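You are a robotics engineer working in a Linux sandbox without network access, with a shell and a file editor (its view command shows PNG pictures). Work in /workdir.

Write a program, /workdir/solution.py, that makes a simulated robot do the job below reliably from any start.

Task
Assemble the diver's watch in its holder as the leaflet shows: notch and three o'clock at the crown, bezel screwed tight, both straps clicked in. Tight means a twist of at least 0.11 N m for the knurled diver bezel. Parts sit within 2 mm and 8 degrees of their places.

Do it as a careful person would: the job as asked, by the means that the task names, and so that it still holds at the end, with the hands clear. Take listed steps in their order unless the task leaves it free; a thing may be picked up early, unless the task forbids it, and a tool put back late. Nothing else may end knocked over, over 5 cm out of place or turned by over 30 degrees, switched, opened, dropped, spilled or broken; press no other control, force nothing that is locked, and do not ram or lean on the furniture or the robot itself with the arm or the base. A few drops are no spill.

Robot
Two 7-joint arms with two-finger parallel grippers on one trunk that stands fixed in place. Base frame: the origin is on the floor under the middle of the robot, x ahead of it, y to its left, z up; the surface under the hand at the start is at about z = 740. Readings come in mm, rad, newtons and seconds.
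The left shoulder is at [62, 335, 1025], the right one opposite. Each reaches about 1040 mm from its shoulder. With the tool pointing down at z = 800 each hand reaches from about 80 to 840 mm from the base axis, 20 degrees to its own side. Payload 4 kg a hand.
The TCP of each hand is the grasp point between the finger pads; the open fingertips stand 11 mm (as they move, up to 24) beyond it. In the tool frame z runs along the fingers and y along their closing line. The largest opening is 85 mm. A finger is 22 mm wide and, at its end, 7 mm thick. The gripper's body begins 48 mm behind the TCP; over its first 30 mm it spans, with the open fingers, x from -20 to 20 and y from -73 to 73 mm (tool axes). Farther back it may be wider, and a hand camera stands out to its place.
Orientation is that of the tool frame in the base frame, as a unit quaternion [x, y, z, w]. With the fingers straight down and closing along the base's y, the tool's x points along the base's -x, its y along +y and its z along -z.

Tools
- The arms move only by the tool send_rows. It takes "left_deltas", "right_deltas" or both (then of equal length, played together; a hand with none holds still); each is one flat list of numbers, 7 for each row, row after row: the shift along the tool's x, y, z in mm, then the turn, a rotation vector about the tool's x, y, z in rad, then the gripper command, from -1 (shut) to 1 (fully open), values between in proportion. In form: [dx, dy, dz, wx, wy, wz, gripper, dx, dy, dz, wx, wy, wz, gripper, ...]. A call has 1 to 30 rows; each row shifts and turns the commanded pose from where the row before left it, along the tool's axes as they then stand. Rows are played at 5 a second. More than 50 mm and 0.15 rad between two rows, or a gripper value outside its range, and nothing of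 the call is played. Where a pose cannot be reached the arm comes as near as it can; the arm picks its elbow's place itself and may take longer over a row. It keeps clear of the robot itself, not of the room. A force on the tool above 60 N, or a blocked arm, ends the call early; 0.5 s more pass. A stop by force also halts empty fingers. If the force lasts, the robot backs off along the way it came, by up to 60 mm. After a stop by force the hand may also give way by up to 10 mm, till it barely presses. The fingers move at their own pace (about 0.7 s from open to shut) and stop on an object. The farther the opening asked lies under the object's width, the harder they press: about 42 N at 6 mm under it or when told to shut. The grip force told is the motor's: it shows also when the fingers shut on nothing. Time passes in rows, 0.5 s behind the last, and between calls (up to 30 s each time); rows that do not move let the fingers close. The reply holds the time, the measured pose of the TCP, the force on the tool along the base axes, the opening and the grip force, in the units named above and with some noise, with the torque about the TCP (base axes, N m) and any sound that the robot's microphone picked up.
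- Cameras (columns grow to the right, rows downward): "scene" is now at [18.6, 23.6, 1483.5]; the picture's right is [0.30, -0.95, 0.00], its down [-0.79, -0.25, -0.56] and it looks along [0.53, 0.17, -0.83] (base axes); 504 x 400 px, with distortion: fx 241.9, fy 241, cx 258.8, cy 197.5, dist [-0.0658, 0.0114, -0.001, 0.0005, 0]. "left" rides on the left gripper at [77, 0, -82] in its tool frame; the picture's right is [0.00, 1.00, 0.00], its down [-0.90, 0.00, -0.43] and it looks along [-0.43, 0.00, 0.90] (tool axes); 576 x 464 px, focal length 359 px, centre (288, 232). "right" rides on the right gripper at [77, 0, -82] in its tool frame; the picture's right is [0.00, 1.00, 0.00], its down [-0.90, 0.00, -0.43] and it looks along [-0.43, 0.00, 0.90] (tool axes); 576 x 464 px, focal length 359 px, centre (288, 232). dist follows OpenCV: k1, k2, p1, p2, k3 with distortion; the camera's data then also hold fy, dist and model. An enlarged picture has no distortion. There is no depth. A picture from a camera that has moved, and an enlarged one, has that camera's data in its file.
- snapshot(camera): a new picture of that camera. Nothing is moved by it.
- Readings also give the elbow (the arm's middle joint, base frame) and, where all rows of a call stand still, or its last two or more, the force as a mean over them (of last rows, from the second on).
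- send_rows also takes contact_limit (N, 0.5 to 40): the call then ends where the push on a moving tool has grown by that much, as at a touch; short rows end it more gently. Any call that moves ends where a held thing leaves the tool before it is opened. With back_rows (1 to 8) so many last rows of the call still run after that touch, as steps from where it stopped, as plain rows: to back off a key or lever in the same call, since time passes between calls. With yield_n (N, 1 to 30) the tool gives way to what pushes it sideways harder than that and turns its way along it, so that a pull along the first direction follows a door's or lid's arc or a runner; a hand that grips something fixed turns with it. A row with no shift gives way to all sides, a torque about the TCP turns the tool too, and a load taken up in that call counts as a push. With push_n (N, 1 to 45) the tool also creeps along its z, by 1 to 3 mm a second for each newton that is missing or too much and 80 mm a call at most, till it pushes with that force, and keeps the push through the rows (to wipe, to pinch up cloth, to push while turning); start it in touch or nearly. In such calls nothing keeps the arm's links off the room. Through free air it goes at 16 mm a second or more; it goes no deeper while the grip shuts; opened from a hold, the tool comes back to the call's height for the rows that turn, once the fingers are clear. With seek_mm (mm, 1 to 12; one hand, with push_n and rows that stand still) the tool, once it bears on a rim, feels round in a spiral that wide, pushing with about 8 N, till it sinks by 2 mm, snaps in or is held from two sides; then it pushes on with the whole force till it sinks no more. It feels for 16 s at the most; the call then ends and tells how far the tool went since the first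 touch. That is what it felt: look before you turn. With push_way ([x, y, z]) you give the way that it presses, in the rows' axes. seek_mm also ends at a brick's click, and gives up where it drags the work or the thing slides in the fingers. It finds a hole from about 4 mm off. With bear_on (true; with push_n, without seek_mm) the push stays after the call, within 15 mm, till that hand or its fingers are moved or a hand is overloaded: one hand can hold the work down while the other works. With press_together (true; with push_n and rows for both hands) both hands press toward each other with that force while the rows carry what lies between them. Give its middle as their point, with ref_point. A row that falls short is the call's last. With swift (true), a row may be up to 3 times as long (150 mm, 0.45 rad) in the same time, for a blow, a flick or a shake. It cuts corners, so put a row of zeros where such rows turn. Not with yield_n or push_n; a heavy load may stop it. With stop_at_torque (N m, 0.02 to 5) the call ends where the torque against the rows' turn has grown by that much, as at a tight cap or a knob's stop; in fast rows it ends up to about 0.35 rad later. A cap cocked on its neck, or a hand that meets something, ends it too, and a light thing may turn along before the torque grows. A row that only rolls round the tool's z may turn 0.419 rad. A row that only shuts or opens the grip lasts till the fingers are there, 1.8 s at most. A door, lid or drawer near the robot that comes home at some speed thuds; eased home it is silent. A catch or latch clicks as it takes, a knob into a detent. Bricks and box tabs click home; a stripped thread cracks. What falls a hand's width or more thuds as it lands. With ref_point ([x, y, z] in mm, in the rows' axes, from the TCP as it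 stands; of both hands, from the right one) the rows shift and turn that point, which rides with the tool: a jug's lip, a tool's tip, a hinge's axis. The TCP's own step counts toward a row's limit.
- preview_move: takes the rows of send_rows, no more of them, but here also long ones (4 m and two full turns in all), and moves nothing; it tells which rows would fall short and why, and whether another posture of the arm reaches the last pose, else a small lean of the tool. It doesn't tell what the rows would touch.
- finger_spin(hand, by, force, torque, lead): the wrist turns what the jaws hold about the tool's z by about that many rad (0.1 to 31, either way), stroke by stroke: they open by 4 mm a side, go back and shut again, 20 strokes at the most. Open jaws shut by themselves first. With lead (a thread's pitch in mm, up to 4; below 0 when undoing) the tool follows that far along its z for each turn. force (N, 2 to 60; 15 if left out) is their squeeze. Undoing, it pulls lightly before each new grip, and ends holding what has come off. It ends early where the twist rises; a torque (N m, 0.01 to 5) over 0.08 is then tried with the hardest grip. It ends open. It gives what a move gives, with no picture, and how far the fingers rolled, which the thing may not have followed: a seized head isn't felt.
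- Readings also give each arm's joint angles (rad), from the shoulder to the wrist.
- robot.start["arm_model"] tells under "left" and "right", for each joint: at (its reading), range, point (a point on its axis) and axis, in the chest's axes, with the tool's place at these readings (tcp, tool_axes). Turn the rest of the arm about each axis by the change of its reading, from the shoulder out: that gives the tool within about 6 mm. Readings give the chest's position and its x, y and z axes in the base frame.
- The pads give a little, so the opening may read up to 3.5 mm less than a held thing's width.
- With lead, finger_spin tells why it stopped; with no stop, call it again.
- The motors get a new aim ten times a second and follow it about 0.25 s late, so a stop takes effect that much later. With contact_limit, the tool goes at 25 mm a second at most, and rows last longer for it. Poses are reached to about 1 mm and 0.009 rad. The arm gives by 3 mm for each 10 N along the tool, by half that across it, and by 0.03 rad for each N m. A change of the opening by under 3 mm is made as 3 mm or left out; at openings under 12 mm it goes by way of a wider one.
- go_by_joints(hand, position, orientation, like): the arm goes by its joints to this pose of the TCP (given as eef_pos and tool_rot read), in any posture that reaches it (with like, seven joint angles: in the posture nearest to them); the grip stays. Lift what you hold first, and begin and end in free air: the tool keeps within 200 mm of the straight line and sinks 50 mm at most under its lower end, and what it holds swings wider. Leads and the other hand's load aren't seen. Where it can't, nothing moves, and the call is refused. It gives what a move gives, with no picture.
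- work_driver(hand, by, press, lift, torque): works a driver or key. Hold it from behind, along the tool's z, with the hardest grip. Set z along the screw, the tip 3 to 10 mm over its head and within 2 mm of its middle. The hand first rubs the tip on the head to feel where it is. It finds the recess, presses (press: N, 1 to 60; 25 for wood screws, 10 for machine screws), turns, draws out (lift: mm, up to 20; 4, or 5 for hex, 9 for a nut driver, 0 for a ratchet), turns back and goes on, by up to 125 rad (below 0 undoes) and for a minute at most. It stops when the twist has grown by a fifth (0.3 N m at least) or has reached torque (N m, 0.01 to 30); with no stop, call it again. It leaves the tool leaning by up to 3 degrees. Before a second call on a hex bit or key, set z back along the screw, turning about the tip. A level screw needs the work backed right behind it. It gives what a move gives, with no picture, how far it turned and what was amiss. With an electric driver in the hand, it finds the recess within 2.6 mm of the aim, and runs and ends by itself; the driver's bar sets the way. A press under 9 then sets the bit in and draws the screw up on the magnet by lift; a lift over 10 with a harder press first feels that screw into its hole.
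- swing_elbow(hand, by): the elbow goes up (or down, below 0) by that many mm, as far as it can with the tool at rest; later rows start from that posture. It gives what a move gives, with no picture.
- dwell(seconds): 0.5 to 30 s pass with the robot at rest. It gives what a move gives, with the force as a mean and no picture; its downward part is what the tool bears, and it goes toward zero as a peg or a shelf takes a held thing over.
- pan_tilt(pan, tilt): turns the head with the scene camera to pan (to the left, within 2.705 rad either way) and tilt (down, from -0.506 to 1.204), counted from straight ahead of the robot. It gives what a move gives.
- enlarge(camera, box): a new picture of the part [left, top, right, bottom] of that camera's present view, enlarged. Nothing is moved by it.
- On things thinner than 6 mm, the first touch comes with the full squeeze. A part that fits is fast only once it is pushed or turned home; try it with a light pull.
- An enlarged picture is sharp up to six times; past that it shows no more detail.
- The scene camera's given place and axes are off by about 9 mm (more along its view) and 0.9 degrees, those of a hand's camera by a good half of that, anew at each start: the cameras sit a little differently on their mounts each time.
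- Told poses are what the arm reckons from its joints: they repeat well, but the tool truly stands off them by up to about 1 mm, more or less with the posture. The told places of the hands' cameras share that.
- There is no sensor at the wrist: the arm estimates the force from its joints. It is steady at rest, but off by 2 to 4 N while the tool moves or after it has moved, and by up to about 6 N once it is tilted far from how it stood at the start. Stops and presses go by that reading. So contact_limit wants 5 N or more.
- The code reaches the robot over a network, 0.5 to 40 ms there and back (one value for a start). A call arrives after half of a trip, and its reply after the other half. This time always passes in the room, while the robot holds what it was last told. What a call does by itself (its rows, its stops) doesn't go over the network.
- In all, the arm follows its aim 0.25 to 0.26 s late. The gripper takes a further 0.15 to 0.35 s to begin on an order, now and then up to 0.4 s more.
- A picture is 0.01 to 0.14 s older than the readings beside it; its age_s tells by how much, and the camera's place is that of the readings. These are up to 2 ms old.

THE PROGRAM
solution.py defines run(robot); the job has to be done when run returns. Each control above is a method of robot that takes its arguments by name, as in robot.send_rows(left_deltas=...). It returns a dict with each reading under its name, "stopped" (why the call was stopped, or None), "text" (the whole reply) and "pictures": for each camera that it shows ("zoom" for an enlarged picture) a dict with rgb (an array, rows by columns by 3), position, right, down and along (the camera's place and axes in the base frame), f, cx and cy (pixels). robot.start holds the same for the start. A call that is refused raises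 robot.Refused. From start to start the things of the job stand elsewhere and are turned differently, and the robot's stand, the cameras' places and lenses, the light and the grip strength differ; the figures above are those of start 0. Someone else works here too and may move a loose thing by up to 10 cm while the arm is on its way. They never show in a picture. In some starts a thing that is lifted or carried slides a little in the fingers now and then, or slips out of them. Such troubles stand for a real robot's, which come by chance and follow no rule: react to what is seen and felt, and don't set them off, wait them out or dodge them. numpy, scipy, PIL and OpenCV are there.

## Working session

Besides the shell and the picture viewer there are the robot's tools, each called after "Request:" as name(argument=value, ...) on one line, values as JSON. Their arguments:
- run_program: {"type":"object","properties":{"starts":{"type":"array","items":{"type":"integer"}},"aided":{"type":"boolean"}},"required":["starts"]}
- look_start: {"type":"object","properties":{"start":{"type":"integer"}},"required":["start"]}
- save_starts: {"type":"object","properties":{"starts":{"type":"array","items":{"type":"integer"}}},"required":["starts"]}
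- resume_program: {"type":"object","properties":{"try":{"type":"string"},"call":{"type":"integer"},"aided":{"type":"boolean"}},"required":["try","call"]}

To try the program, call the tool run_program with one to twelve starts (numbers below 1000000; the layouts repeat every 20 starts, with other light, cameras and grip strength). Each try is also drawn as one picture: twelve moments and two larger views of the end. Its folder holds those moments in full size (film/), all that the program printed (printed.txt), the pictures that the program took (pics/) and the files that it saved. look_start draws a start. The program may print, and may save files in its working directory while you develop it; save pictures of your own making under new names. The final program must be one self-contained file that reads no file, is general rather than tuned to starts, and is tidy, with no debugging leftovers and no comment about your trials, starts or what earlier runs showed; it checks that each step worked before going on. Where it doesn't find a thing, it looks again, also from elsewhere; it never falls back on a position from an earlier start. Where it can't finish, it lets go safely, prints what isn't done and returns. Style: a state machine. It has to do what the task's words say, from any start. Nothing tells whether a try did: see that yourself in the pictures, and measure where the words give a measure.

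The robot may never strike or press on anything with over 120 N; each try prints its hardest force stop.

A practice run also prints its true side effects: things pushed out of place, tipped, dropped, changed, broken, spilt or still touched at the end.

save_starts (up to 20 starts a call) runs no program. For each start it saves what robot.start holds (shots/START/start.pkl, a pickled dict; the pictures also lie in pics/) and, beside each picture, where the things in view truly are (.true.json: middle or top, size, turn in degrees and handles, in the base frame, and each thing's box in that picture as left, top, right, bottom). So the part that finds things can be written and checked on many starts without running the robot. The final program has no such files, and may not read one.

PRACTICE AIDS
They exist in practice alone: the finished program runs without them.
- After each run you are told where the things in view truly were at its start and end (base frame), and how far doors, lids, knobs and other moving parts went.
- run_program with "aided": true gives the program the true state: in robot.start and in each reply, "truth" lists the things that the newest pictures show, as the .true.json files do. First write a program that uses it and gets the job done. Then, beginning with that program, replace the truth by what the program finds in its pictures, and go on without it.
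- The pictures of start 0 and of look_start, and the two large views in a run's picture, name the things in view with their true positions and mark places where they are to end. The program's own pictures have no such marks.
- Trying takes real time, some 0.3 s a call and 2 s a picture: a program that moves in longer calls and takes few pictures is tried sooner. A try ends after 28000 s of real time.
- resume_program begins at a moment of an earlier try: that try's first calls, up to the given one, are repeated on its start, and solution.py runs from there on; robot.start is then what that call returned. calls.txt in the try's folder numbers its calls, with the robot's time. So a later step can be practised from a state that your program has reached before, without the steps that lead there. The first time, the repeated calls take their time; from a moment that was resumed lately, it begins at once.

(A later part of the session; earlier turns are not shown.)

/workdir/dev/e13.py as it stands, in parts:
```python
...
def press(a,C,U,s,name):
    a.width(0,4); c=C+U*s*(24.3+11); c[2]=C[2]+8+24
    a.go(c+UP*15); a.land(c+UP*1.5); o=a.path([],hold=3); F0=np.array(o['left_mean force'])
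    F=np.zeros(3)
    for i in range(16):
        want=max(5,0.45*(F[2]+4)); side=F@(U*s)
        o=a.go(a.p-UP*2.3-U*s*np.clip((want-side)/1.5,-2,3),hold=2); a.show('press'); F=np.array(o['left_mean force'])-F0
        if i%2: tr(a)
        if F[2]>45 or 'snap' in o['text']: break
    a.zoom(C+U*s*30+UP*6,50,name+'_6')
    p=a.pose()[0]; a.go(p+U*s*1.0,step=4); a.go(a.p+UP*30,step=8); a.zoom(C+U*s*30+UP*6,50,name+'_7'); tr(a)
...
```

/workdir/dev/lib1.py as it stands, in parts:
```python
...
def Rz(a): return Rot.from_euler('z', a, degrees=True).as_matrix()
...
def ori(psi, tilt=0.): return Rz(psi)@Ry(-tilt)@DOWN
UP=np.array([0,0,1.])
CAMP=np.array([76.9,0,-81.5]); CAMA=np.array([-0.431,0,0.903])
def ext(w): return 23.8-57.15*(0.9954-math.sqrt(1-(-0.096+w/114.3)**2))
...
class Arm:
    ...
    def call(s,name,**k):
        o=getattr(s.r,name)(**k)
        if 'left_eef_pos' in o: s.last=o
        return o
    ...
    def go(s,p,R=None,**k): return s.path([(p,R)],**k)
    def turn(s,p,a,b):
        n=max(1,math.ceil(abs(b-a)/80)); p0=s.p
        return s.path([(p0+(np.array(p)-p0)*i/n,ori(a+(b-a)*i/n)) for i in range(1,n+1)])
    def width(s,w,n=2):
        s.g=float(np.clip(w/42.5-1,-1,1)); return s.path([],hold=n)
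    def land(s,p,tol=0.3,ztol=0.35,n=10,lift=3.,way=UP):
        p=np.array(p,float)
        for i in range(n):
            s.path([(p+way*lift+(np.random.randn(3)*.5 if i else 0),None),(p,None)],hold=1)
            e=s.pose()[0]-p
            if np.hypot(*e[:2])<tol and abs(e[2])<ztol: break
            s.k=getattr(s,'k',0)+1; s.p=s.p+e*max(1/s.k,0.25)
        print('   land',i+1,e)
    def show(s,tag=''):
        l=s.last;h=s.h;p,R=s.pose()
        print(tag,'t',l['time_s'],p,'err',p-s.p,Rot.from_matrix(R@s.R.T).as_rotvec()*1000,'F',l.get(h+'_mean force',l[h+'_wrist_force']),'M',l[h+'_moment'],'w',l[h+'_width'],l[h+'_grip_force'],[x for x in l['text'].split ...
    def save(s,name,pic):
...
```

```bash
cd /workdir; grep -v -E '^       ' runs/022_start0/printed.txt | cut -c1-230
```

```text
   land 3 [-0.15 -0.   -0.1 ]
press t 411.8 [554.6  152.95 795.5 ] err [ 0.34 -0.26  0.2 ] [0. 0. 0.] F [0.83, -1.03, 0.32] M [0.19, 0.03, -0.04] w 0.0 29.5 []
press t 412.9 [554.1  152.95 795.5 ] err [ 2.5 -0.4  2.5] [-0.15 -6.    0.01] F [4.71, -1.25, 2.39] M [0.21, 0.01, -0.05] w 0.0 32.5 []
     [('steel', [519.0, 155.0, 770.0], -92.0, 0, [764.0, 776.0]), ('stemm', [518.0, 133.0, 768.0], -93.0, 9, [763.0, 774.0]), ('short', [588.0, 151.0, 770.0], -94.0, 0, [767.0, 773.0]), ('long ', [456.0, 10.0, 761.0], -99.0, 0, [7
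press t 414.0 [554.1  152.95 795.3 ] err [ 2.56 -0.4   4.6 ] [-2.2  -7.94  0.01] F [3.78, -0.72, 7.0] M [0.21, 0.08, -0.05] w 0.0 32.2 []
press t 415.1 [554.1  152.85 795.2 ] err [ 3.26 -0.54  6.8 ] [-2.25 -9.94  0.01] F [3.88, -0.08, 10.34] M [0.22, 0.09, -0.06] w 0.0 32.1 []
     [('steel', [519.0, 155.0, 770.0], -92.0, 1, [764.0, 776.0]), ('stemm', [518.0, 133.0, 768.0], -93.0, 8, [763.0, 774.0]), ('short', [588.0, 151.0, 769.0], -94.0, 1, [766.0, 773.0]), ('long ', [456.0, 10.0, 761.0], -99.0, 0, [7
press t 416.3 [554.1  152.85 795.2 ] err [ 4.84 -0.62  9.1 ] [ -2.35 -13.94   0.01] F [4.53, -0.4, 13.01] M [0.24, 0.1, -0.05] w 0.0 31.8 []
press t 417.4 [554.3  152.85 795.1 ] err [ 6.99 -0.72 11.3 ] [ -2.45 -17.94   2.02] F [6.24, 0.47, 15.46] M [0.25, 0.09, -0.06] w 0.0 32.3 []
     [('steel', [519.0, 155.0, 770.0], -93.0, 1, [764.0, 776.0]), ('stemm', [518.0, 133.0, 768.0], -94.0, 8, [763.0, 774.0]), ('short', [588.0, 151.0, 769.0], -94.0, 1, [766.0, 772.0]), ('long ', [456.0, 10.0, 761.0], -99.0, 0, [7
press t 418.5 [554.2  152.85 795.  ] err [ 8.45 -0.81 13.5 ] [ -4.55 -21.88   2.02] F [6.78, 0.19, 19.59] M [0.24, 0.11, -0.05] w 0.0 31.6 []
press t 419.6 [554.1  152.85 795.  ] err [10.79 -0.93 15.8 ] [ -4.65 -25.88   2.02] F [8.76, 0.06, 22.15] M [0.23, 0.07, -0.05] w 0.0 31.9 []
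     [('steel', [519.0, 155.0, 770.0], -93.0, 1, [764.0, 777.0]), ('stemm', [518.0, 133.0, 769.0], -94.0, 8, [763.0, 774.0]), ('short', [588.0, 151.0, 769.0], -94.0, 1, [766.0, 772.0]), ('long ', [456.0, 10.0, 761.0], -99.0, 0, [7
press t 420.7 [553.9  152.65 794.9 ] err [12.48 -1.23 18.  ] [ -6.8  -31.83   0.03] F [11.3, -0.4, 24.56] M [0.24, 0.09, -0.03] w 0.0 32.1 []
press t 421.8 [553.8  152.55 794.9 ] err [13.28 -1.38 20.3 ] [ -6.85 -33.82   2.03] F [11.83, 0.42, 27.77] M [0.25, 0.11, -0.05] w 0.0 31.8 []
     [('steel', [519.0, 155.0, 770.0], -93.0, 1, [764.0, 777.0]), ('stemm', [517.0, 133.0, 769.0], -94.0, 8, [763.0, 774.0]), ('short', [588.0, 151.0, 769.0], -94.0, 1, [766.0, 772.0]), ('long ', [456.0, 10.0, 761.0], -99.0, 0, [7
press t 422.9 [553.6  152.75 794.7 ] err [14.61 -1.26 22.4 ] [ -8.89 -35.77   0.04] F [12.28, 0.22, 31.93] M [0.25, 0.12, -0.06] w 0.0 32.5 []
press t 424.0 [553.7  152.45 794.  ] err [17.19 -1.69 24.  ] [ -9.1  -43.81   1.99] F [13.77, 1.68, 34.28] M [0.17, 0.1, -0.07] w 0.0 31.9 ['heard: snap']
     [('steel', [519.0, 155.0, 770.0], -93.0, 0, [764.0, 775.0]), ('stemm', [517.0, 133.0, 768.0], -94.0, 9, [762.0, 774.0]), ('short', [588.0, 151.0, 769.0], -94.0, 0, [766.0, 771.0]), ('long ', [456.0, 10.0, 761.0], -99.0, 0, [7
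     [('steel', [519.0, 155.0, 770.0], -93.0, 0, [764.0, 776.0]), ('stemm', [518.0, 133.0, 768.0], -94.0, 9, [763.0, 774.0]), ('short', [588.0, 151.0, 769.0], -93.0, 0, [766.0, 772.0]), ('long ', [456.0, 10.0, 761.0], -99.0, 0, [7
   land 1 [ 0.04 -0.1  -0.33]
long at t 432.0 [495.6    4.05 781.9 ] err [ 0.04 -0.1  -0.33] [0.   0.   0.93] F [1.4, -0.9, 0.9] M [0.1, 0.14, -0.07] w 32.8 0.1 []
long grip t 433.7 [495.7    4.15 782.1 ] err [ 0.14  0.   -0.13] [0.   0.   0.93] F [1.27, -0.87, 1.02] M [0.1, 0.14, -0.08] w 23.7 41.4 []
long lifted t 435.5 [494.9    4.25 812.1 ] err [-0.66  0.1  -0.13] [-0.16 -1.99  0.93] F [-0.1, 0.1, -0.7] M [-0.06, -0.06, -0.1] w 23.7 41.0 []
   land 2 [ 0.24 -0.11  0.27]
down t 440.3 [479.   156.95 794.4 ] err [ 0.04 -0.21  0.27] [ 2.1   3.94 -3.63] F [-0.75, -0.37, 0.7] M [0.04, -0.24, -0.09] w 23.7 41.2 []
down t 441.4 [478.9  157.05 791.6 ] err [-0.06 -0.11 -0.23] [ 2.1   3.94 -3.63] F [0.01, -0.87, 1.36] M [0.13, -0.09, -0.11] w 23.7 41.2 []
down t 442.5 [479.1  156.85 790.4 ] err [ 0.14 -0.31  0.87] [ 0.1   4.   -3.63] F [0.64, 0.22, 3.44] M [-0.07, -0.03, -0.14] w 23.7 40.4 []
down t 443.6 [479.3  156.65 790.1 ] err [ 0.34 -0.51  2.87] [-2.1  -3.94 -3.63] F [-0.96, 0.78, 7.95] M [-0.06, -0.08, -0.12] w 23.7 41.1 []
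down t 444.7 [479.4  156.75 789.9 ] err [ 0.44 -0.41  4.97] [-2.16 -5.94 -3.63] F [-2.12, 0.3, 11.28] M [-0.06, -0.14, -0.12] w 23.7 41.3 []
   land 1 [-0.15  0.1   0.  ]
press t 454.8 [488.6  156.35 795.6 ] err [-1.14 -0.24  0.3 ] [ 0.1   4.   -3.63] F [-2.07, 0.41, 2.69] M [-0.02, 0.06, 0.04] w 0.0 32.3 []
press t 455.9 [488.7  156.25 795.3 ] err [-2.67 -0.26  2.3 ] [ 0.16  6.   -3.63] F [-7.11, 1.28, 9.44] M [-0.03, 0.13, 0.04] w 0.0 31.5 []
     [('steel', [521.0, 155.0, 770.0], -91.0, 0, [764.0, 776.0]), ('stemm', [521.0, 132.0, 768.0], -80.0, 10, [762.0, 774.0]), ('short', [590.0, 153.0, 769.0], -91.0, 0, [766.0, 772.0]), ('long ', [440.0, 158.0, 769.0], -93.0, 0, 
press t 457.0 [488.6  156.35 795.2 ] err [-1.47 -0.22  4.5 ] [-1.95  2.05 -5.62] F [-6.56, 0.97, 12.44] M [-0.06, 0.08, 0.03] w 0.0 31.3 []
press t 458.1 [488.6  156.25 795.1 ] err [-1.44 -0.32  6.7 ] [-2.    0.05 -5.62] F [-7.77, 1.49, 16.53] M [-0.05, 0.09, 0.04] w 0.0 31.6 []
     [('steel', [521.0, 155.0, 770.0], -91.0, 1, [764.0, 776.0]), ('stemm', [521.0, 132.0, 768.0], -80.0, 10, [762.0, 774.0]), ('short', [590.0, 154.0, 770.0], -91.0, 1, [766.0, 773.0]), ('long ', [440.0, 158.0, 769.0], -93.0, 1, 
press t 459.2 [488.4  156.15 794.7 ] err [-2.02 -0.41  8.6 ] [-2.05 -1.95 -5.62] F [-9.08, 2.07, 20.58] M [-0.02, 0.07, 0.04] w 0.0 31.9 []
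press t 460.3 [488.5  156.05 794.7 ] err [-2.62 -0.47 10.9 ] [ 0.    0.   -3.63] F [-11.88, 3.53, 25.48] M [-0.01, 0.08, 0.05] w 0.0 32.0 []
     [('steel', [521.0, 155.0, 770.0], -90.0, 1, [764.0, 776.0]), ('stemm', [522.0, 132.0, 768.0], -79.0, 10, [762.0, 774.0]), ('short', [591.0, 154.0, 770.0], -91.0, 1, [767.0, 773.0]), ('long ', [440.0, 158.0, 768.0], -93.0, 0, 
press t 461.5 [488.4  155.85 794.5 ] err [-2.97 -0.66 13.  ] [ 0.    0.   -3.63] F [-13.25, 4.11, 29.21] M [0.0, 0.08, 0.06] w 0.0 31.9 []
press t 462.6 [488.4  156.15 793.8 ] err [-3.41 -0.33 14.6 ] [ 0.05  2.   -3.63] F [-15.62, 4.29, 34.14] M [0.02, 0.15, 0.08] w 0.0 31.7 ['heard: snap']
     [('steel', [521.0, 155.0, 770.0], -90.0, 0, [764.0, 775.0]), ('stemm', [522.0, 132.0, 768.0], -79.0, 10, [762.0, 774.0]), ('short', [591.0, 155.0, 769.0], -91.0, 0, [766.0, 772.0]), ('long ', [440.0, 158.0, 768.0], -93.0, 0, 
     [('steel', [521.0, 155.0, 770.0], -90.0, 0, [764.0, 775.0]), ('stemm', [521.0, 132.0, 768.0], -79.0, 10, [762.0, 774.0]), ('short', [590.0, 155.0, 769.0], -91.0, 0, [766.0, 772.0]), ('long ', [440.0, 158.0, 768.0], -93.0, 0, 
```

```bash
cd /workdir; python3 - <<'EOF'
s=open('dev/e13.py').read()
s=s.replace("24.3+11","25.6+11").replace("want=max(5,0.45*(F[2]+4)); side=F@(U*s)","want=0.3*(F[2]+4) if F[2]>1.5 else 0; side=F@(U*s)").replace("np.clip((want-side)/1.5,-2,3),hold=2)","(np.clip((want-side)/1.5+0.75*U[0]*s,-2,2.5) if want else 0),hold=2,step=1.5)")
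open('dev/e14.py','w').write(s)
EOF
cat dev/lib1.py dev/e14.py > solution.py
```

```text
(no output)
```

Request:
resume_program(try="019_start0", call=345, aided=true)

```text
start 0: the program ran to its end; ended at 485 s after 81 calls; force stops 0; side effects: none; picture: runs/023_start0/film.png
truly, at the start (base frame, mm): steel diver case middle [610.0, 238.0, 765.0], turned -101.0 degrees; notched casing ring middle [586.0, 318.0, 761.0], turned -101.0 degrees; blue dial movement middle [518.0, 255.0, 763.0], turned -101.0 degrees; stemmed diver crown middle [607.0, 64.0, 763.0], turned -99.0 degrees; orange dial ring middle [478.0, 338.0, 760.0], turned -101.0 degrees; knurled diver bezel middle [595.0, -12.0, 763.0], turned -99.0 degrees; short diver strap middle [470.0, 81.0, 762.0], turned -99.0 degrees; long diver strap middle [456.0, 10.0, 761.0], turned -99.0 degrees; case parts board middle [530.0, 290.0, 750.0], turned -101.0 degrees; strap parts board middle [507.0, 38.0, 752.0], turned -99.0 degrees; clock battery middle [407.0, -227.0, 761.0], turned -90.0 degrees; blue dial pan middle [570.0, -330.0, 760.0], turned -90.0 degrees; rubber shaft washer middle [407.0, -305.0, 760.0], turned -90.0 degrees; dial rest middle [570.0, -330.0, 746.0], turned -90.0 degrees; leaflet middle [833.0, 199.0, 873.0], turned -95.0 degrees; washer board middle [407.0, -315.0, 750.0], turned -90.0 degrees
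truly, at the end (base frame, mm): steel diver case middle [521.0, 155.0, 770.0], turned -92.0 degrees; blue dial movement middle [521.0, 155.0, 769.0], turned -93.0 degrees; stemmed diver crown middle [520.0, 133.0, 768.0], turned -94.0 degrees; orange dial ring middle [521.0, 155.0, 773.0], turned -94.0 degrees; thick diver crystal middle [521.0, 155.0, 775.0], turned -94.0 degrees; knurled diver bezel middle [521.0, 155.0, 775.0], turned -116.0 degrees; short diver strap middle [590.0, 151.0, 769.0], turned -95.0 degrees; long diver strap middle [439.0, 158.0, 768.0], turned -92.0 degrees; strap parts board middle [507.0, 38.0, 752.0], turned -99.0 degrees; case parts board middle [530.0, 290.0, 750.0], turned -101.0 degrees; brass shaft washer middle [407.0, -360.0, 760.0], turned -90.0 degrees; rubber shaft washer middle [407.0, -305.0, 760.0], turned -90.0 degrees; knurled shaft nut middle [407.0, -415.0, 762.0], turned -90.0 degrees; washer board middle [407.0, -315.0, 750.0], turned -90.0 degrees; clock battery middle [407.0, -227.0, 761.0], turned -90.0 degrees; blue dial pan middle [570.0, -330.0, 760.0], turned -90.0 degrees
[440.0, 158.0, 769.0], -93.0, 1, [766.0, 771.0])]
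press t 476.2 [485.9  156.55 795.  ] err [ 0.45 -0.27  4.3 ] [-0.16 -6.   -1.63] F [-2.62, 2.19, 8.8] M [-0.27, -0.12, -0.01] w 0.0 32.1 []
press t 477.5 [485.9  156.35 794.9 ] err [ 0.45 -0.47  6.5 ] [-0.21 -7.99 -1.63] F [-3.74, 2.71, 12.79] M [-0.27, -0.14, -0.02] w 0.0 31.7 []
     [('steel', [521.0, 155.0, 770.0], -92.0, 1, [764.0, 776.0]), ('stemm', [521.0, 133.0, 768.0], -95.0, 10, [763.0, 774.0]), ('short', [591.0, 151.0, 769.0], -95.0, 1, [766.0, 772.0]), ('long ', [440.0, 158.0, 769.0], -93.0, 1, [766.0, 771.0])]
press t 478.9 [486.   156.35 794.8 ] err [ 0.52 -0.46  8.7 ] [-2.21 -7.94 -1.63] F [-4.24, 1.88, 16.4] M [-0.28, -0.17, 0.0] w 0.0 32.2 []
press t 480.2 [486.   156.15 794.6 ] err [ 0.07 -0.64 10.8 ] [-0.26 -9.99 -3.63] F [-5.77, 3.53, 20.54] M [-0.26, -0.17, -0.02] w 0.0 32.2 []
     [('steel', [521.0, 155.0, 770.0], -92.0, 1, [764.0, 777.0]), ('stemm', [521.0, 133.0, 768.0], -94.0, 10, [763.0, 774.0]), ('short', [591.0, 151.0, 769.0], -95.0, 1, [766.0, 773.0]), ('long ', [440.0, 158.0, 768.0], -93.0, 0, [766.0, 771.0])]
press t 481.5 [485.8  156.45 793.5 ] err [-0.33 -0.33 12.  ] [ -0.31 -11.99  -1.63] F [-6.7, 3.44, 25.27] M [-0.11, -0.17, -0.01] w 0.0 32.1 ['heard: snap']
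       steel diver case [521.0, 155.0, 770.0] -92.0 0 [764.0, 775.0]
       blue dial movement [521.0, 155.0, 769.0] -93.0 0 [766.0, 773.0]
       stemmed diver crown [521.0, 133.0, 768.0] -94.0 9 [762.0, 774.0]
       orange dial ring [521.0, 155.0, 773.0] -94.0 0 [771.0, 774.0]
       thick diver crystal [521.0, 155.0, 775.0] -94.0 0 [774.0, 777.0]
       knurled diver bezel [521.0, 155.0, 774.0] -116.0 0 [771.0, 778.0]
       long diver strap [440.0, 158.0, 768.0] -92.0 0 [766.0, 770.0]
       steel diver case [521.0, 155.0, 770.0] -92.0 0 [764.0, 776.0]
       blue dial movement [521.0, 155.0, 769.0] -93.0 0 [766.0, 773.0]
       stemmed diver crown [520.0, 133.0, 768.0] -94.0 9 [763.0, 774.0]
       orange dial ring [521.0, 155.0, 773.0] -94.0 0 [772.0, 774.0]
       thick diver crystal [521.0, 155.0, 775.0] -94.0 0 [774.0, 777.0]
       knurled diver bezel [521.0, 155.0, 775.0] -116.0 0 [771.0, 778.0]
       long diver strap [439.0, 158.0, 768.0] -92.0 0 [766.0, 770.0]
     [('steel', [521.0, 155.0, 770.0], -92.0, 0, [764.0, 776.0]), ('stemm', [520.0, 133.0, 768.0], -94.0, 9, [763.0, 774.0]), ('short', [590.0, 151.0, 769.0], -95.0, 0, [766.0, 772.0]), ('long ', [439.0, 158.0, 768.0], -92.0, 0, [766.0, 770.0])]
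```

```bash
cd /workdir; grep -v -E '^       |^down|^long' runs/023_start0/printed.txt | sed 's/\.0,/,/g; s/\.0\]/]/g' | cut -c1-200
```

```text
   land 3 [-0.25  0.17  0.3 ]
press t 412.0 [558.9  153.05 795.8 ] err [0.35 0.07 0.5 ] [0. 0. 0.] F [-0.33, -0.55, 0.36] M [0.09, -0.1, -0.02] w 0.0 29.5 []
press t 413.3 [559.3  153.25 795.4 ] err [0.75 0.27 2.4 ] [-2.    0.05 -2.  ] F [-0.39, -0.77, 3.11] M [0.05, -0.04, 0.01] w 0.0 32.0 []
     [('steel', [521, 155, 770], -93, 1, [764, 776]), ('stemm', [520, 133, 768], -94, 8, [763, 774]), ('short', [591, 151, 769], -94, 1, [766, 773]), ('long ', [456, 10, 761], -99, 0, [759, 763])]
press t 414.8 [558.9  153.35 795.3 ] err [2.65 0.25 4.6 ] [-2.1  -3.95  0.  ] F [0.79, -0.05, 6.2] M [0.05, -0.06, 0] w 0.0 31.3 []
press t 416.3 [557.7  152.95 795.3 ] err [ 3.6  -0.27  6.9 ] [-2.2  -7.94  0.01] F [2.52, -0.49, 10.33] M [0.09, -0.01, 0.01] w 0.0 31.8 []
     [('steel', [521, 155, 770], -93, 1, [764, 776]), ('stemm', [520, 133, 769], -94, 8, [763, 774]), ('short', [590, 151, 769], -94, 1, [766, 773]), ('long ', [456, 10, 761], -99, 0, [759, 763])]
press t 417.7 [557.4  152.85 795.3 ] err [ 5.11 -0.46  9.2 ] [ -2.3  -11.94   0.01] F [3.15, 0.05, 13.24] M [0.1, 0.01, 0.01] w 0.0 31.7 []
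press t 419.2 [556.9  153.15 795.  ] err [ 6.61 -0.27 11.2 ] [ -4.45 -17.89   2.02] F [5.37, -0.23, 15.4] M [0.11, -0.05, 0] w 0.0 31.2 []
     [('steel', [520, 155, 770], -93, 1, [764, 776]), ('stemm', [519, 133, 769], -94, 8, [763, 774]), ('short', [589, 151, 769], -93, 1, [766, 772]), ('long ', [456, 10, 761], -99, 0, [759, 763])]
press t 420.5 [556.7  153.05 794.9 ] err [ 7.35 -0.42 13.4 ] [ -4.45 -17.89   2.02] F [4.61, 0.19, 18.67] M [0.12, 0, 0] w 0.0 31.9 []
press t 422.0 [556.3  152.95 794.7 ] err [ 9.06 -0.63 15.5 ] [ -6.55 -21.83   2.02] F [6.16, 0.07, 22.33] M [0.14, 0.02, -0.01] w 0.0 31.8 []
     [('steel', [520, 155, 770], -93, 2, [764, 777]), ('stemm', [519, 133, 769], -94, 7, [763, 774]), ('short', [588, 151, 769], -93, 1, [766, 772]), ('long ', [456, 10, 761], -99, 0, [759, 763])]
press t 423.3 [556.   152.85 794.3 ] err [10.57 -0.82 17.4 ] [ -6.65 -25.83   2.02] F [6.56, 0.72, 24.49] M [0.14, 0.01, 0.01] w 0.0 31.2 []
press t 424.8 [555.3  153.15 793.7 ] err [11.87 -0.63 19.1 ] [ -6.9  -35.82   2.03] F [7.72, 0.39, 26.39] M [0.1, -0.19, 0] w 0.0 31.7 []
     [('steel', [520, 155, 772], -93, 5, [763, 780]), ('stemm', [519, 133, 770], -94, 5, [765, 775]), ('short', [588, 151, 771], -93, 4, [765, 776]), ('long ', [456, 10, 761], -99, 0, [759, 763])]
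press t 426.1 [555.2  153.15 793.7 ] err [13.36 -0.71 21.4 ] [ -7.05 -41.86  -0.01] F [9.21, 1.46, 29] M [0.15, -0.24, -0.02] w 0.0 32.2 []
press t 427.4 [555.1  153.15 793.7 ] err [14.43 -0.77 23.7 ] [ -7.15 -45.86  -0.  ] F [9.42, 1.21, 31.93] M [0.12, -0.26, -0.02] w 0.0 32.0 []
     [('steel', [520, 155, 772], -93, 6, [763, 781]), ('stemm', [518, 133, 770], -94, 5, [765, 775]), ('short', [588, 151, 771], -93, 4, [765, 777]), ('long ', [456, 10, 761], -99, 0, [759, 763])]
press t 428.8 [555.   153.15 793.7 ] err [15.92 -0.86 26.  ] [ -7.2  -47.86  -0.  ] F [8.83, 2.26, 36.77] M [0.14, -0.26, -0.04] w 0.0 32.0 []
press t 430.3 [554.6  153.15 793.5 ] err [18.02 -0.99 28.1 ] [ -9.45 -57.8    0.01] F [13.13, 1.99, 38.78] M [0.18, -0.35, -0.06] w 0.0 31.7 []
     [('steel', [520, 155, 772], -93, 7, [763, 782]), ('stemm', [518, 133, 771], -94, 5, [765, 776]), ('short', [588, 151, 771], -93, 5, [765, 778]), ('long ', [456, 10, 761], -99, 0, [759, 763])]
press t 431.6 [554.6  153.15 793.5 ] err [18.55 -1.01 30.4 ] [ -9.45 -57.8    2.01] F [11.85, 2.52, 42.42] M [0.18, -0.35, -0.05] w 0.0 31.6 []
press t 433.1 [554.4  153.25 793.5 ] err [20.47 -1.02 32.7 ] [ -9.65 -65.8    2.02] F [12.82, 2.68, 46.35] M [0.19, -0.39, -0.06] w 0.0 32.1 []
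     [('steel', [519, 155, 772], -92, 8, [762, 782]), ('stemm', [518, 133, 771], -94, 5, [766, 776]), ('short', [588, 151, 772], -93, 5, [765, 779]), ('long ', [456, 10, 761], -99, 0, [759, 763])]
     [('steel', [519, 155, 770], -92, 0, [764, 775]), ('stemm', [518, 133, 768], -93, 9, [763, 774]), ('short', [588, 151, 769], -94, 0, [766, 772]), ('long ', [456, 10, 761], -99, 0, [759, 763]), ('w
   land 5 [ 0.04  0.2  -0.33]
   land 3 [ 0.04 -0.01 -0.23]
   land 4 [-0.15 -0.07 -0.3 ]
press t 473.6 [485.6  156.75 795.4 ] err [ 0.15 -0.07  0.1 ] [-0.05 -2.   -1.63] F [-0.75, 0.97, 0.85] M [-0.27, -0.14, -0.01] w 0.0 32.0 []
press t 474.9 [485.8  156.65 795.2 ] err [ 0.35 -0.17  2.2 ] [-0.1  -4.   -1.63] F [-1.46, 1.63, 4.84] M [-0.28, -0.11, -0.01] w 0.0 31.9 []
     [('steel', [521, 155, 770], -92, 0, [764, 776]), ('stemm', [520, 133, 768], -95, 9, [763, 774]), ('short', [591, 151, 769], -95, 0, [766, 772]), ('long ', [440, 158, 769], -93, 1, [766, 771])]
press t 476.2 [485.9  156.55 795.  ] err [ 0.45 -0.27  4.3 ] [-0.16 -6.   -1.63] F [-2.62, 2.19, 8.8] M [-0.27, -0.12, -0.01] w 0.0 32.1 []
press t 477.5 [485.9  156.35 794.9 ] err [ 0.45 -0.47  6.5 ] [-0.21 -7.99 -1.63] F [-3.74, 2.71, 12.79] M [-0.27, -0.14, -0.02] w 0.0 31.7 []
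     [('steel', [521, 155, 770], -92, 1, [764, 776]), ('stemm', [521, 133, 768], -95, 10, [763, 774]), ('short', [591, 151, 769], -95, 1, [766, 772]), ('long ', [440, 158, 769], -93, 1, [766, 771])]
press t 478.9 [486.   156.35 794.8 ] err [ 0.52 -0.46  8.7 ] [-2.21 -7.94 -1.63] F [-4.24, 1.88, 16.4] M [-0.28, -0.17, 0] w 0.0 32.2 []
press t 480.2 [486.   156.15 794.6 ] err [ 0.07 -0.64 10.8 ] [-0.26 -9.99 -3.63] F [-5.77, 3.53, 20.54] M [-0.26, -0.17, -0.02] w 0.0 32.2 []
     [('steel', [521, 155, 770], -92, 1, [764, 777]), ('stemm', [521, 133, 768], -94, 10, [763, 774]), ('short', [591, 151, 769], -95, 1, [766, 773]), ('long ', [440, 158, 768], -93, 0, [766, 771])]
press t 481.5 [485.8  156.45 793.5 ] err [-0.33 -0.33 12.  ] [ -0.31 -11.99  -1.63] F [-6.7, 3.44, 25.27] M [-0.11, -0.17, -0.01] w 0.0 32.1 ['heard: snap']
     [('steel', [521, 155, 770], -92, 0, [764, 776]), ('stemm', [520, 133, 768], -94, 9, [763, 774]), ('short', [590, 151, 769], -95, 0, [766, 772]), ('long ', [439, 158, 768], -92, 0, [766, 770])]
```

```bash
cd /workdir; cat > dev/e15.py <<'EOF'
def tr(a):
    o=a.call('snapshot',camera='left')
    print('    ',[(t['name'][:5],t['centre'],t['yaw'],t['tilt'],t['foot_top_z']) for t in o.get('truth',[]) if ('diver strap' in t['name'] or 'diver case' in t['name'])],[x for x in o['text'].split('\n') if 'heard' in x])
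def run(robot):
    a=Arm(robot)
    C=np.array([522.0,154.9,764.1]); U=Rz(-94)[:,1]
    for s in (1,-1):
        if s<0: U=Rz(-92)[:,1]
        c=C+U*s*(24.6+19.5); c[2]=C[2]+2.1-0.5+ext(23.2)
        a.width(33,3); a.go(c+UP*25,ori(-183)); a.land(c); a.width(20,3); a.show('grip'); tr(a)
        for i in range(3):
            a.go(a.p+UP*2.3,hold=2); a.show('pull'); tr(a)
        a.go(c,step=2.3); a.width(33,3); a.go(c+UP*25); tr(a)
EOF
cat dev/lib1.py dev/e15.py > solution.py; tail -1 runs/023_start0/calls.txt
```

```text
426 484.5 s snapshot
```

Request:
resume_program(try="023_start0", call=426, aided=true)

```text
start 0: the program ran to its end; ended at 523 s after 42 calls; force stops 0; side effects: none; picture: runs/024_start0/film.png
truly, at the start (base frame, mm): steel diver case middle [610.0, 238.0, 765.0], turned -101.0 degrees; notched casing ring middle [586.0, 318.0, 761.0], turned -101.0 degrees; blue dial movement middle [518.0, 255.0, 763.0], turned -101.0 degrees; stemmed diver crown middle [607.0, 64.0, 763.0], turned -99.0 degrees; orange dial ring middle [478.0, 338.0, 760.0], turned -101.0 degrees; knurled diver bezel middle [595.0, -12.0, 763.0], turned -99.0 degrees; short diver strap middle [470.0, 81.0, 762.0], turned -99.0 degrees; long diver strap middle [456.0, 10.0, 761.0], turned -99.0 degrees; case parts board middle [530.0, 290.0, 750.0], turned -101.0 degrees; strap parts board middle [507.0, 38.0, 752.0], turned -99.0 degrees; clock battery middle [407.0, -227.0, 761.0], turned -90.0 degrees; blue dial pan middle [570.0, -330.0, 760.0], turned -90.0 degrees; rubber shaft washer middle [407.0, -305.0, 760.0], turned -90.0 degrees; dial rest middle [570.0, -330.0, 746.0], turned -90.0 degrees; leaflet middle [833.0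, 199.0, 873.0], turned -95.0 degrees; washer board middle [407.0, -315.0, 750.0], turned -90.0 degrees
truly, at the end (base frame, mm): steel diver case middle [521.0, 155.0, 770.0], turned -92.0 degrees; blue dial movement middle [521.0, 155.0, 769.0], turned -94.0 degrees; stemmed diver crown middle [520.0, 133.0, 768.0], turned -92.0 degrees; orange dial ring middle [521.0, 154.0, 773.0], turned -95.0 degrees; thick diver crystal middle [521.0, 155.0, 775.0], turned -94.0 degrees; knurled diver bezel middle [521.0, 155.0, 775.0], turned -117.0 degrees; short diver strap middle [590.0, 150.0, 769.0], turned -95.0 degrees; long diver strap middle [439.0, 158.0, 768.0], turned -93.0 degrees; strap parts board middle [507.0, 38.0, 752.0], turned -99.0 degrees; case parts board middle [530.0, 290.0, 750.0], turned -101.0 degrees; brass shaft washer middle [407.0, -360.0, 760.0], turned -90.0 degrees; rubber shaft washer middle [407.0, -305.0, 760.0], turned -90.0 degrees; knurled shaft nut middle [407.0, -415.0, 762.0], turned -90.0 degrees; washer board middle [407.0, -315.0, 750.0], turned -90.0 degrees; clock battery middle [407.0, -227.0, 761.0], turned -90.0 degrees; blue dial pan middle [570.0, -330.0, 760.0], turned -90.0 degrees
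t', [590.0, 150.0, 771.0], -94.0, 1, [767.0, 774.0]), ('long ', [440.0, 160.0, 768.0], -94.0, 0, [766.0, 770.0])] []
pull t 502.4 [566.2  151.75 793.9 ] err [ 0.13 -0.06 -0.18] [ 2.05  1.95 -1.63] F [0.27, -0.8, -2.07] M [0.04, 0.02, -0.09] w 23.7 20.0 []
     [('steel', [521.0, 155.0, 770.0], -93.0, 0, [764.0, 775.0]), ('short', [590.0, 150.0, 773.0], -94.0, 1, [770.0, 776.0]), ('long ', [440.0, 160.0, 768.0], -94.0, 0, [766.0, 770.0])] []
pull t 503.5 [565.9  151.75 796.4 ] err [-0.17 -0.06  0.02] [ 2.05  1.95 -1.63] F [0.03, -0.19, -1.37] M [-0.05, 0.03, -0.1] w 23.7 19.6 []
     [('steel', [521.0, 155.0, 770.0], -93.0, 0, [764.0, 776.0]), ('short', [590.0, 150.0, 776.0], -94.0, 1, [772.0, 779.0]), ('long ', [440.0, 160.0, 768.0], -94.0, 0, [766.0, 770.0])] []
     [('steel', [521.0, 155.0, 770.0], -93.0, 0, [764.0, 775.0]), ('short', [590.0, 150.0, 769.0], -94.0, 1, [766.0, 773.0]), ('long ', [440.0, 160.0, 768.0], -94.0, 0, [766.0, 770.0])] []
   land 4 [-0.03  0.11  0.27]
grip t 515.8 [477.8  156.65 789.7 ] err [-0.13  0.21  0.27] [ 2.1   3.94 -1.63] F [-0.3, 0.75, 0.01] M [-0.19, -0.12, 0.02] w 23.7 19.6 []
     [('steel', [521.0, 155.0, 770.0], -92.0, 0, [764.0, 775.0]), ('short', [590.0, 150.0, 769.0], -95.0, 2, [765.0, 773.0]), ('long ', [439.0, 158.0, 768.0], -93.0, 0, [766.0, 770.0])] []
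pull t 516.9 [477.8  156.55 791.3 ] err [-0.13  0.11 -0.43] [ 2.16  5.94 -1.63] F [-0.11, 0.01, -2.15] M [-0.09, -0.03, -0.03] w 23.7 20.2 []
     [('steel', [521.0, 155.0, 771.0], -92.0, 0, [765.0, 777.0]), ('short', [589.0, 150.0, 770.0], -95.0, 3, [765.0, 775.0]), ('long ', [439.0, 158.0, 770.0], -93.0, 0, [768.0, 772.0])] []
pull t 518.0 [477.5  156.65 793.8 ] err [-0.43  0.21 -0.23] [ 2.16  5.94 -1.63] F [0.49, -0.67, -2.87] M [-0.01, 0.07, -0.02] w 23.7 20.3 []
     [('steel', [521.0, 155.0, 774.0], -92.0, 0, [768.0, 780.0]), ('short', [589.0, 150.0, 771.0], -95.0, 6, [764.0, 779.0]), ('long ', [439.0, 158.0, 773.0], -93.0, 0, [770.0, 775.0])] []
pull t 519.1 [477.4  156.65 796.1 ] err [-0.53  0.21 -0.23] [ 2.16  5.94 -1.63] F [0.31, -0.06, -3.25] M [-0.08, 0.02, 0.03] w 23.7 20.2 []
     [('steel', [521.0, 155.0, 776.0], -92.0, 0, [770.0, 782.0]), ('short', [589.0, 151.0, 773.0], -95.0, 6, [765.0, 780.0]), ('long ', [439.0, 158.0, 775.0], -93.0, 0, [773.0, 777.0])] []
     [('steel', [521.0, 155.0, 770.0], -92.0, 0, [764.0, 775.0]), ('short', [590.0, 150.0, 769.0], -95.0, 2, [766.0, 773.0]), ('long ', [439.0, 158.0, 768.0], -93.0, 0, [766.0, 770.0])] []
```

```bash
cd /workdir; cat > dev/e16.py <<'EOF'
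def run(robot):
    a=Arm(robot)
    R=ori(-180,-25.5); p=np.array([450,180,1200.])-R@CAMP
    a.turn(np.array([480,250,1060.]),0,-180); o=a.go(p,R); a.show('survey')
    pics=[o['pictures']['left']]
    for j in range(3):
        for i in range(3):
            pics.append(a.call('enlarge',camera='left',box=[i*192,round(j*464/3),(i+1)*192,round((j+1)*464/3)])['pictures']['zoom'])
    pickle.dump((pics,{k:v for k,v in o.items() if k!='pictures'},robot.start['truth']),open('survey.pkl','wb'))
EOF
sed -i "s/print(tag,'t',l\['time_s'\]/print(tag,'t',l['time_s']/" dev/lib1.py; cat dev/lib1.py dev/e16.py > solution.py
```

```text
(no output)
```

Request:
run_program(starts=[1], aided=true)

```text
start 1: the program crashed; ended at 7 s after 2 calls; force stops 0; side effects: none; picture: runs/025_start1/film.png
truly, at the start (base frame, mm): steel diver case middle [662.0, 268.0, 765.0], turned -86.0 degrees; notched casing ring middle [619.0, 339.0, 761.0], turned -86.0 degrees; blue dial movement middle [569.0, 261.0, 763.0], turned -86.0 degrees; orange dial ring middle [509.0, 331.0, 760.0], turned -86.0 degrees; thick diver crystal middle [480.0, 255.0, 761.0], turned -86.0 degrees; knurled diver bezel middle [624.0, -60.0, 763.0], turned -86.0 degrees; short diver strap middle [482.0, 3.0, 762.0], turned -86.0 degrees; long diver strap middle [484.0, -69.0, 761.0], turned -86.0 degrees; knurled shaft nut middle [457.0, -415.0, 762.0], turned -90.0 degrees; wooden clock case middle [629.0, -515.0, 751.0], turned -90.0 degrees; brass shaft washer middle [457.0, -360.0, 760.0], turned -90.0 degrees; case parts board middle [572.0, 297.0, 750.0], turned -86.0 degrees; rubber shaft washer middle [457.0, -305.0, 760.0], turned -90.0 degrees; washer board middle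 [457.0, -315.0, 750.0], turned -90.0 degrees; blue dial pan middle [620.0, -330.0, 760.0], turned -90.0 degrees; dial rest middle [620.0, -330.0, 746.0], turned -90.0 degrees
truly, at the end (base frame, mm): steel diver case middle [662.0, 268.0, 765.0], turned -86.0 degrees; notched casing ring middle [619.0, 339.0, 761.0], turned -86.0 degrees; blue dial movement middle [569.0, 261.0, 763.0], turned -86.0 degrees; orange dial ring middle [509.0, 331.0, 760.0], turned -86.0 degrees; thick diver crystal middle [480.0, 255.0, 761.0], turned -86.0 degrees; knurled diver bezel middle [624.0, -60.0, 763.0], turned -86.0 degrees; short diver strap middle [482.0, 3.0, 762.0], turned -86.0 degrees; long diver strap middle [484.0, -69.0, 761.0], turned -86.0 degrees; knurled shaft nut middle [457.0, -415.0, 762.0], turned -90.0 degrees; wooden clock case middle [629.0, -515.0, 751.0], turned -90.0 degrees; brass shaft washer middle [457.0, -360.0, 760.0], turned -90.0 degrees; rubber shaft washer middle [457.0, -305.0, 760.0], turned -90.0 degrees; washer board middle [457.0, -315.0, 750.0], turned -90.0 degrees; blue dial pan middle [620.0, -330.0, 760.0], turned -90.0 degrees; dial rest middle [620.0, -330.0, 746.0], turned -90.0 degrees; case parts board middle [572.0, 297.0, 750.0], turned -86.0 degrees
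survey t 7.0 [ 415.2   179.45 1094.2 ] err [-0.48 -0.55  0.87] [ 2.83 -2.69 -3.46] F [-1.2, 0.0, 0.2] M [0.21, -0.04, 0.04] w 85.2 0.0 []
Traceback (most recent call last):
  File "solution.py", line 84, in run
    pics=[o['pictures']['left']]
          ~~~~~~~~~~~~~^^^^^^^^
KeyError: 'left'
```

```bash
cd /workdir; python3 - <<'EOF'
import pickle,numpy as np,cv2,glob
pics,o,t=pickle.load(open(sorted(glob.glob('runs/*_start1/survey.pkl'))[-1],'rb'))
for p in pics[:4]: print({k:(v.shape if k=='rgb' else v) for k,v in p.items()})
im=np.vstack([np.hstack([cv2.resize(pics[1+3*j+i]['rgb'],(576,464)) for i in range(3)]) for j in range(3)])
cv2.imwrite('/tmp/m.png',im[...,::-1])
EOF
```

```text
Traceback (most recent call last):
  File "<stdin>", line 2, in <module>
IndexError: list index out of range
```

View /tmp/m.png

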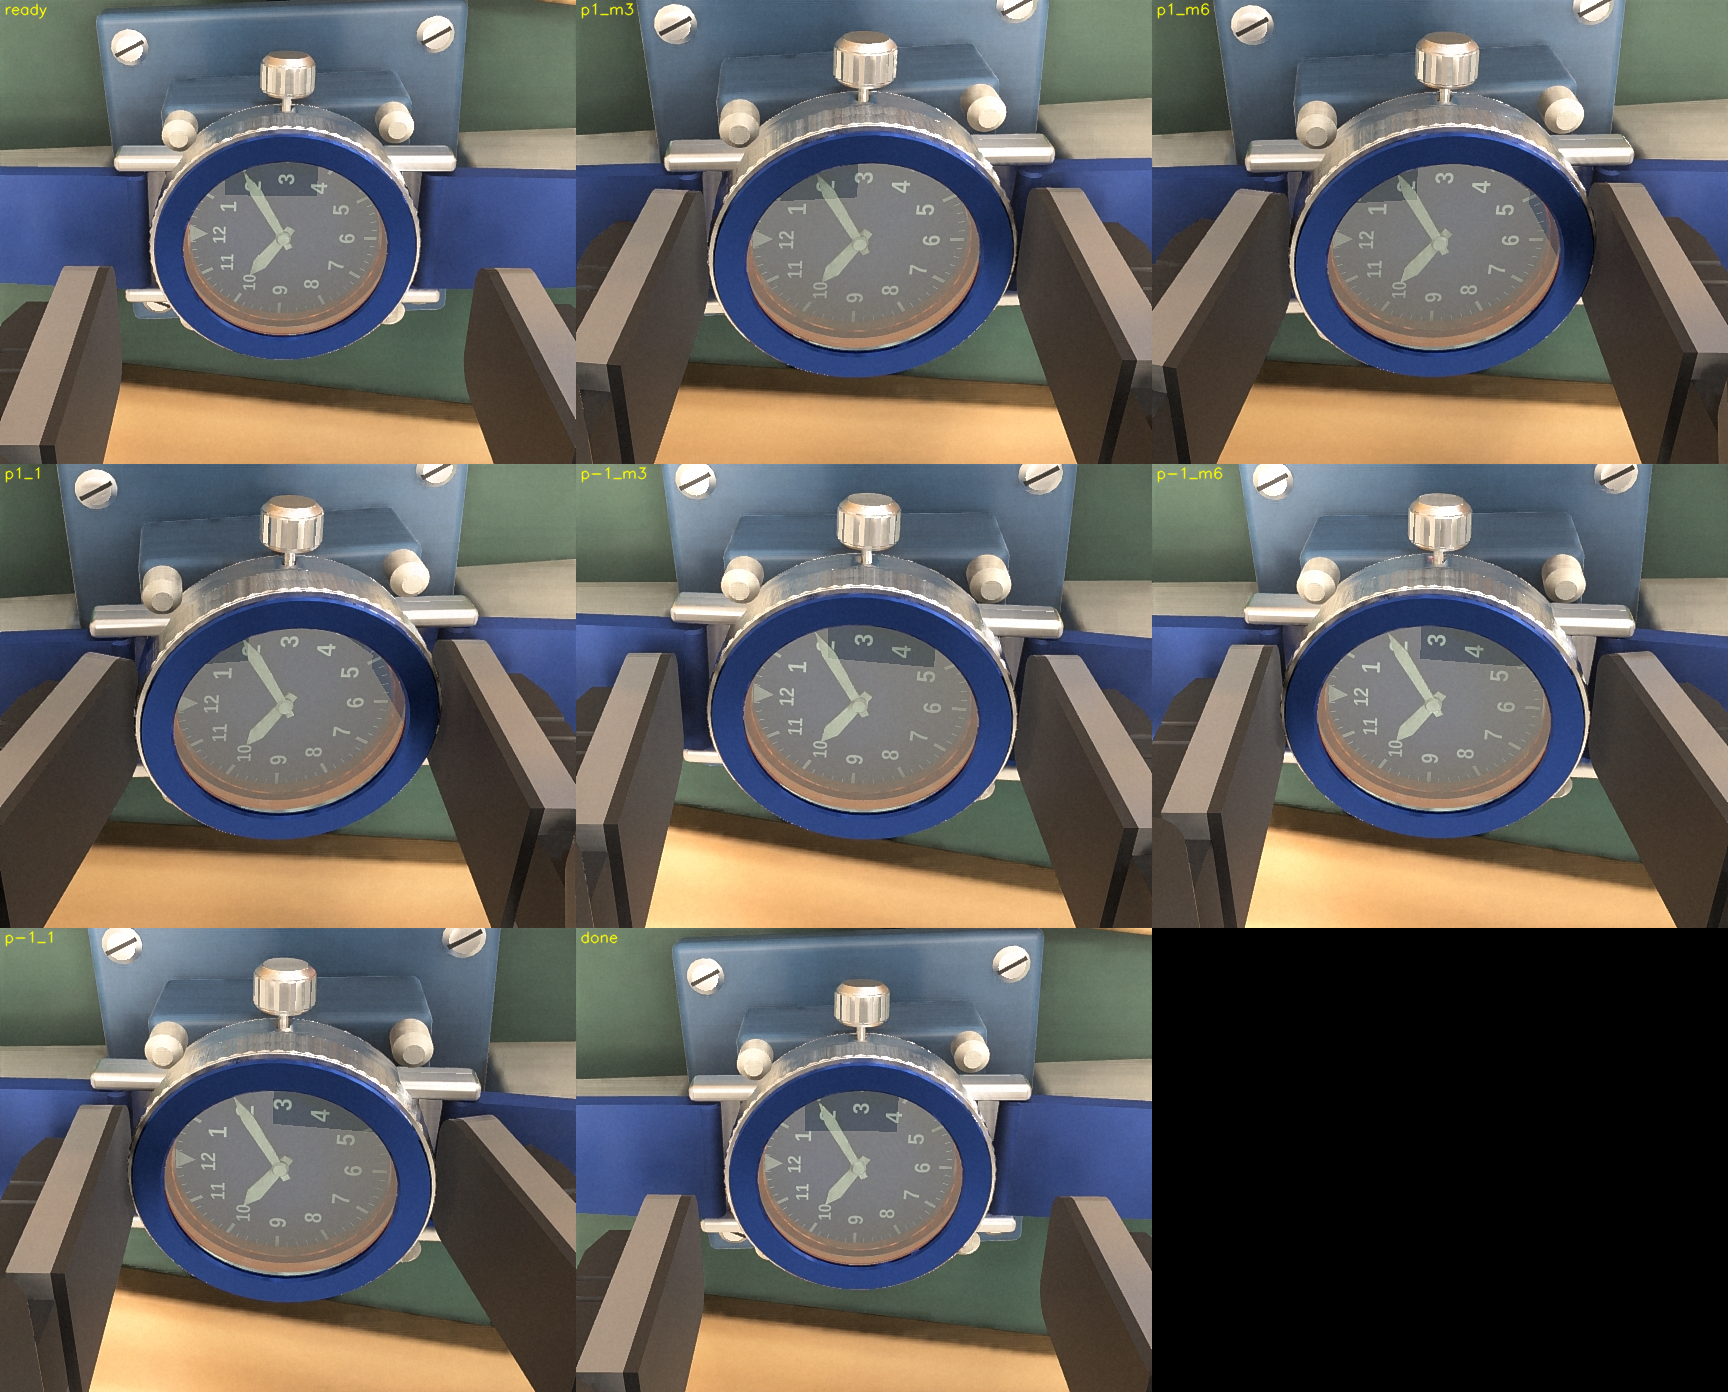

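```bash
cd /workdir; sed -i "s/    pics=\[o\['pictures'\]\['left'\]\]/    o=a.call('snapshot',camera='left'); pics=[o['pictures']['left']]/; s/; a.show('survey')//" dev/e16.py; cat dev/lib1.py dev/e16.py > solution.py
```

```text
(no output)
```

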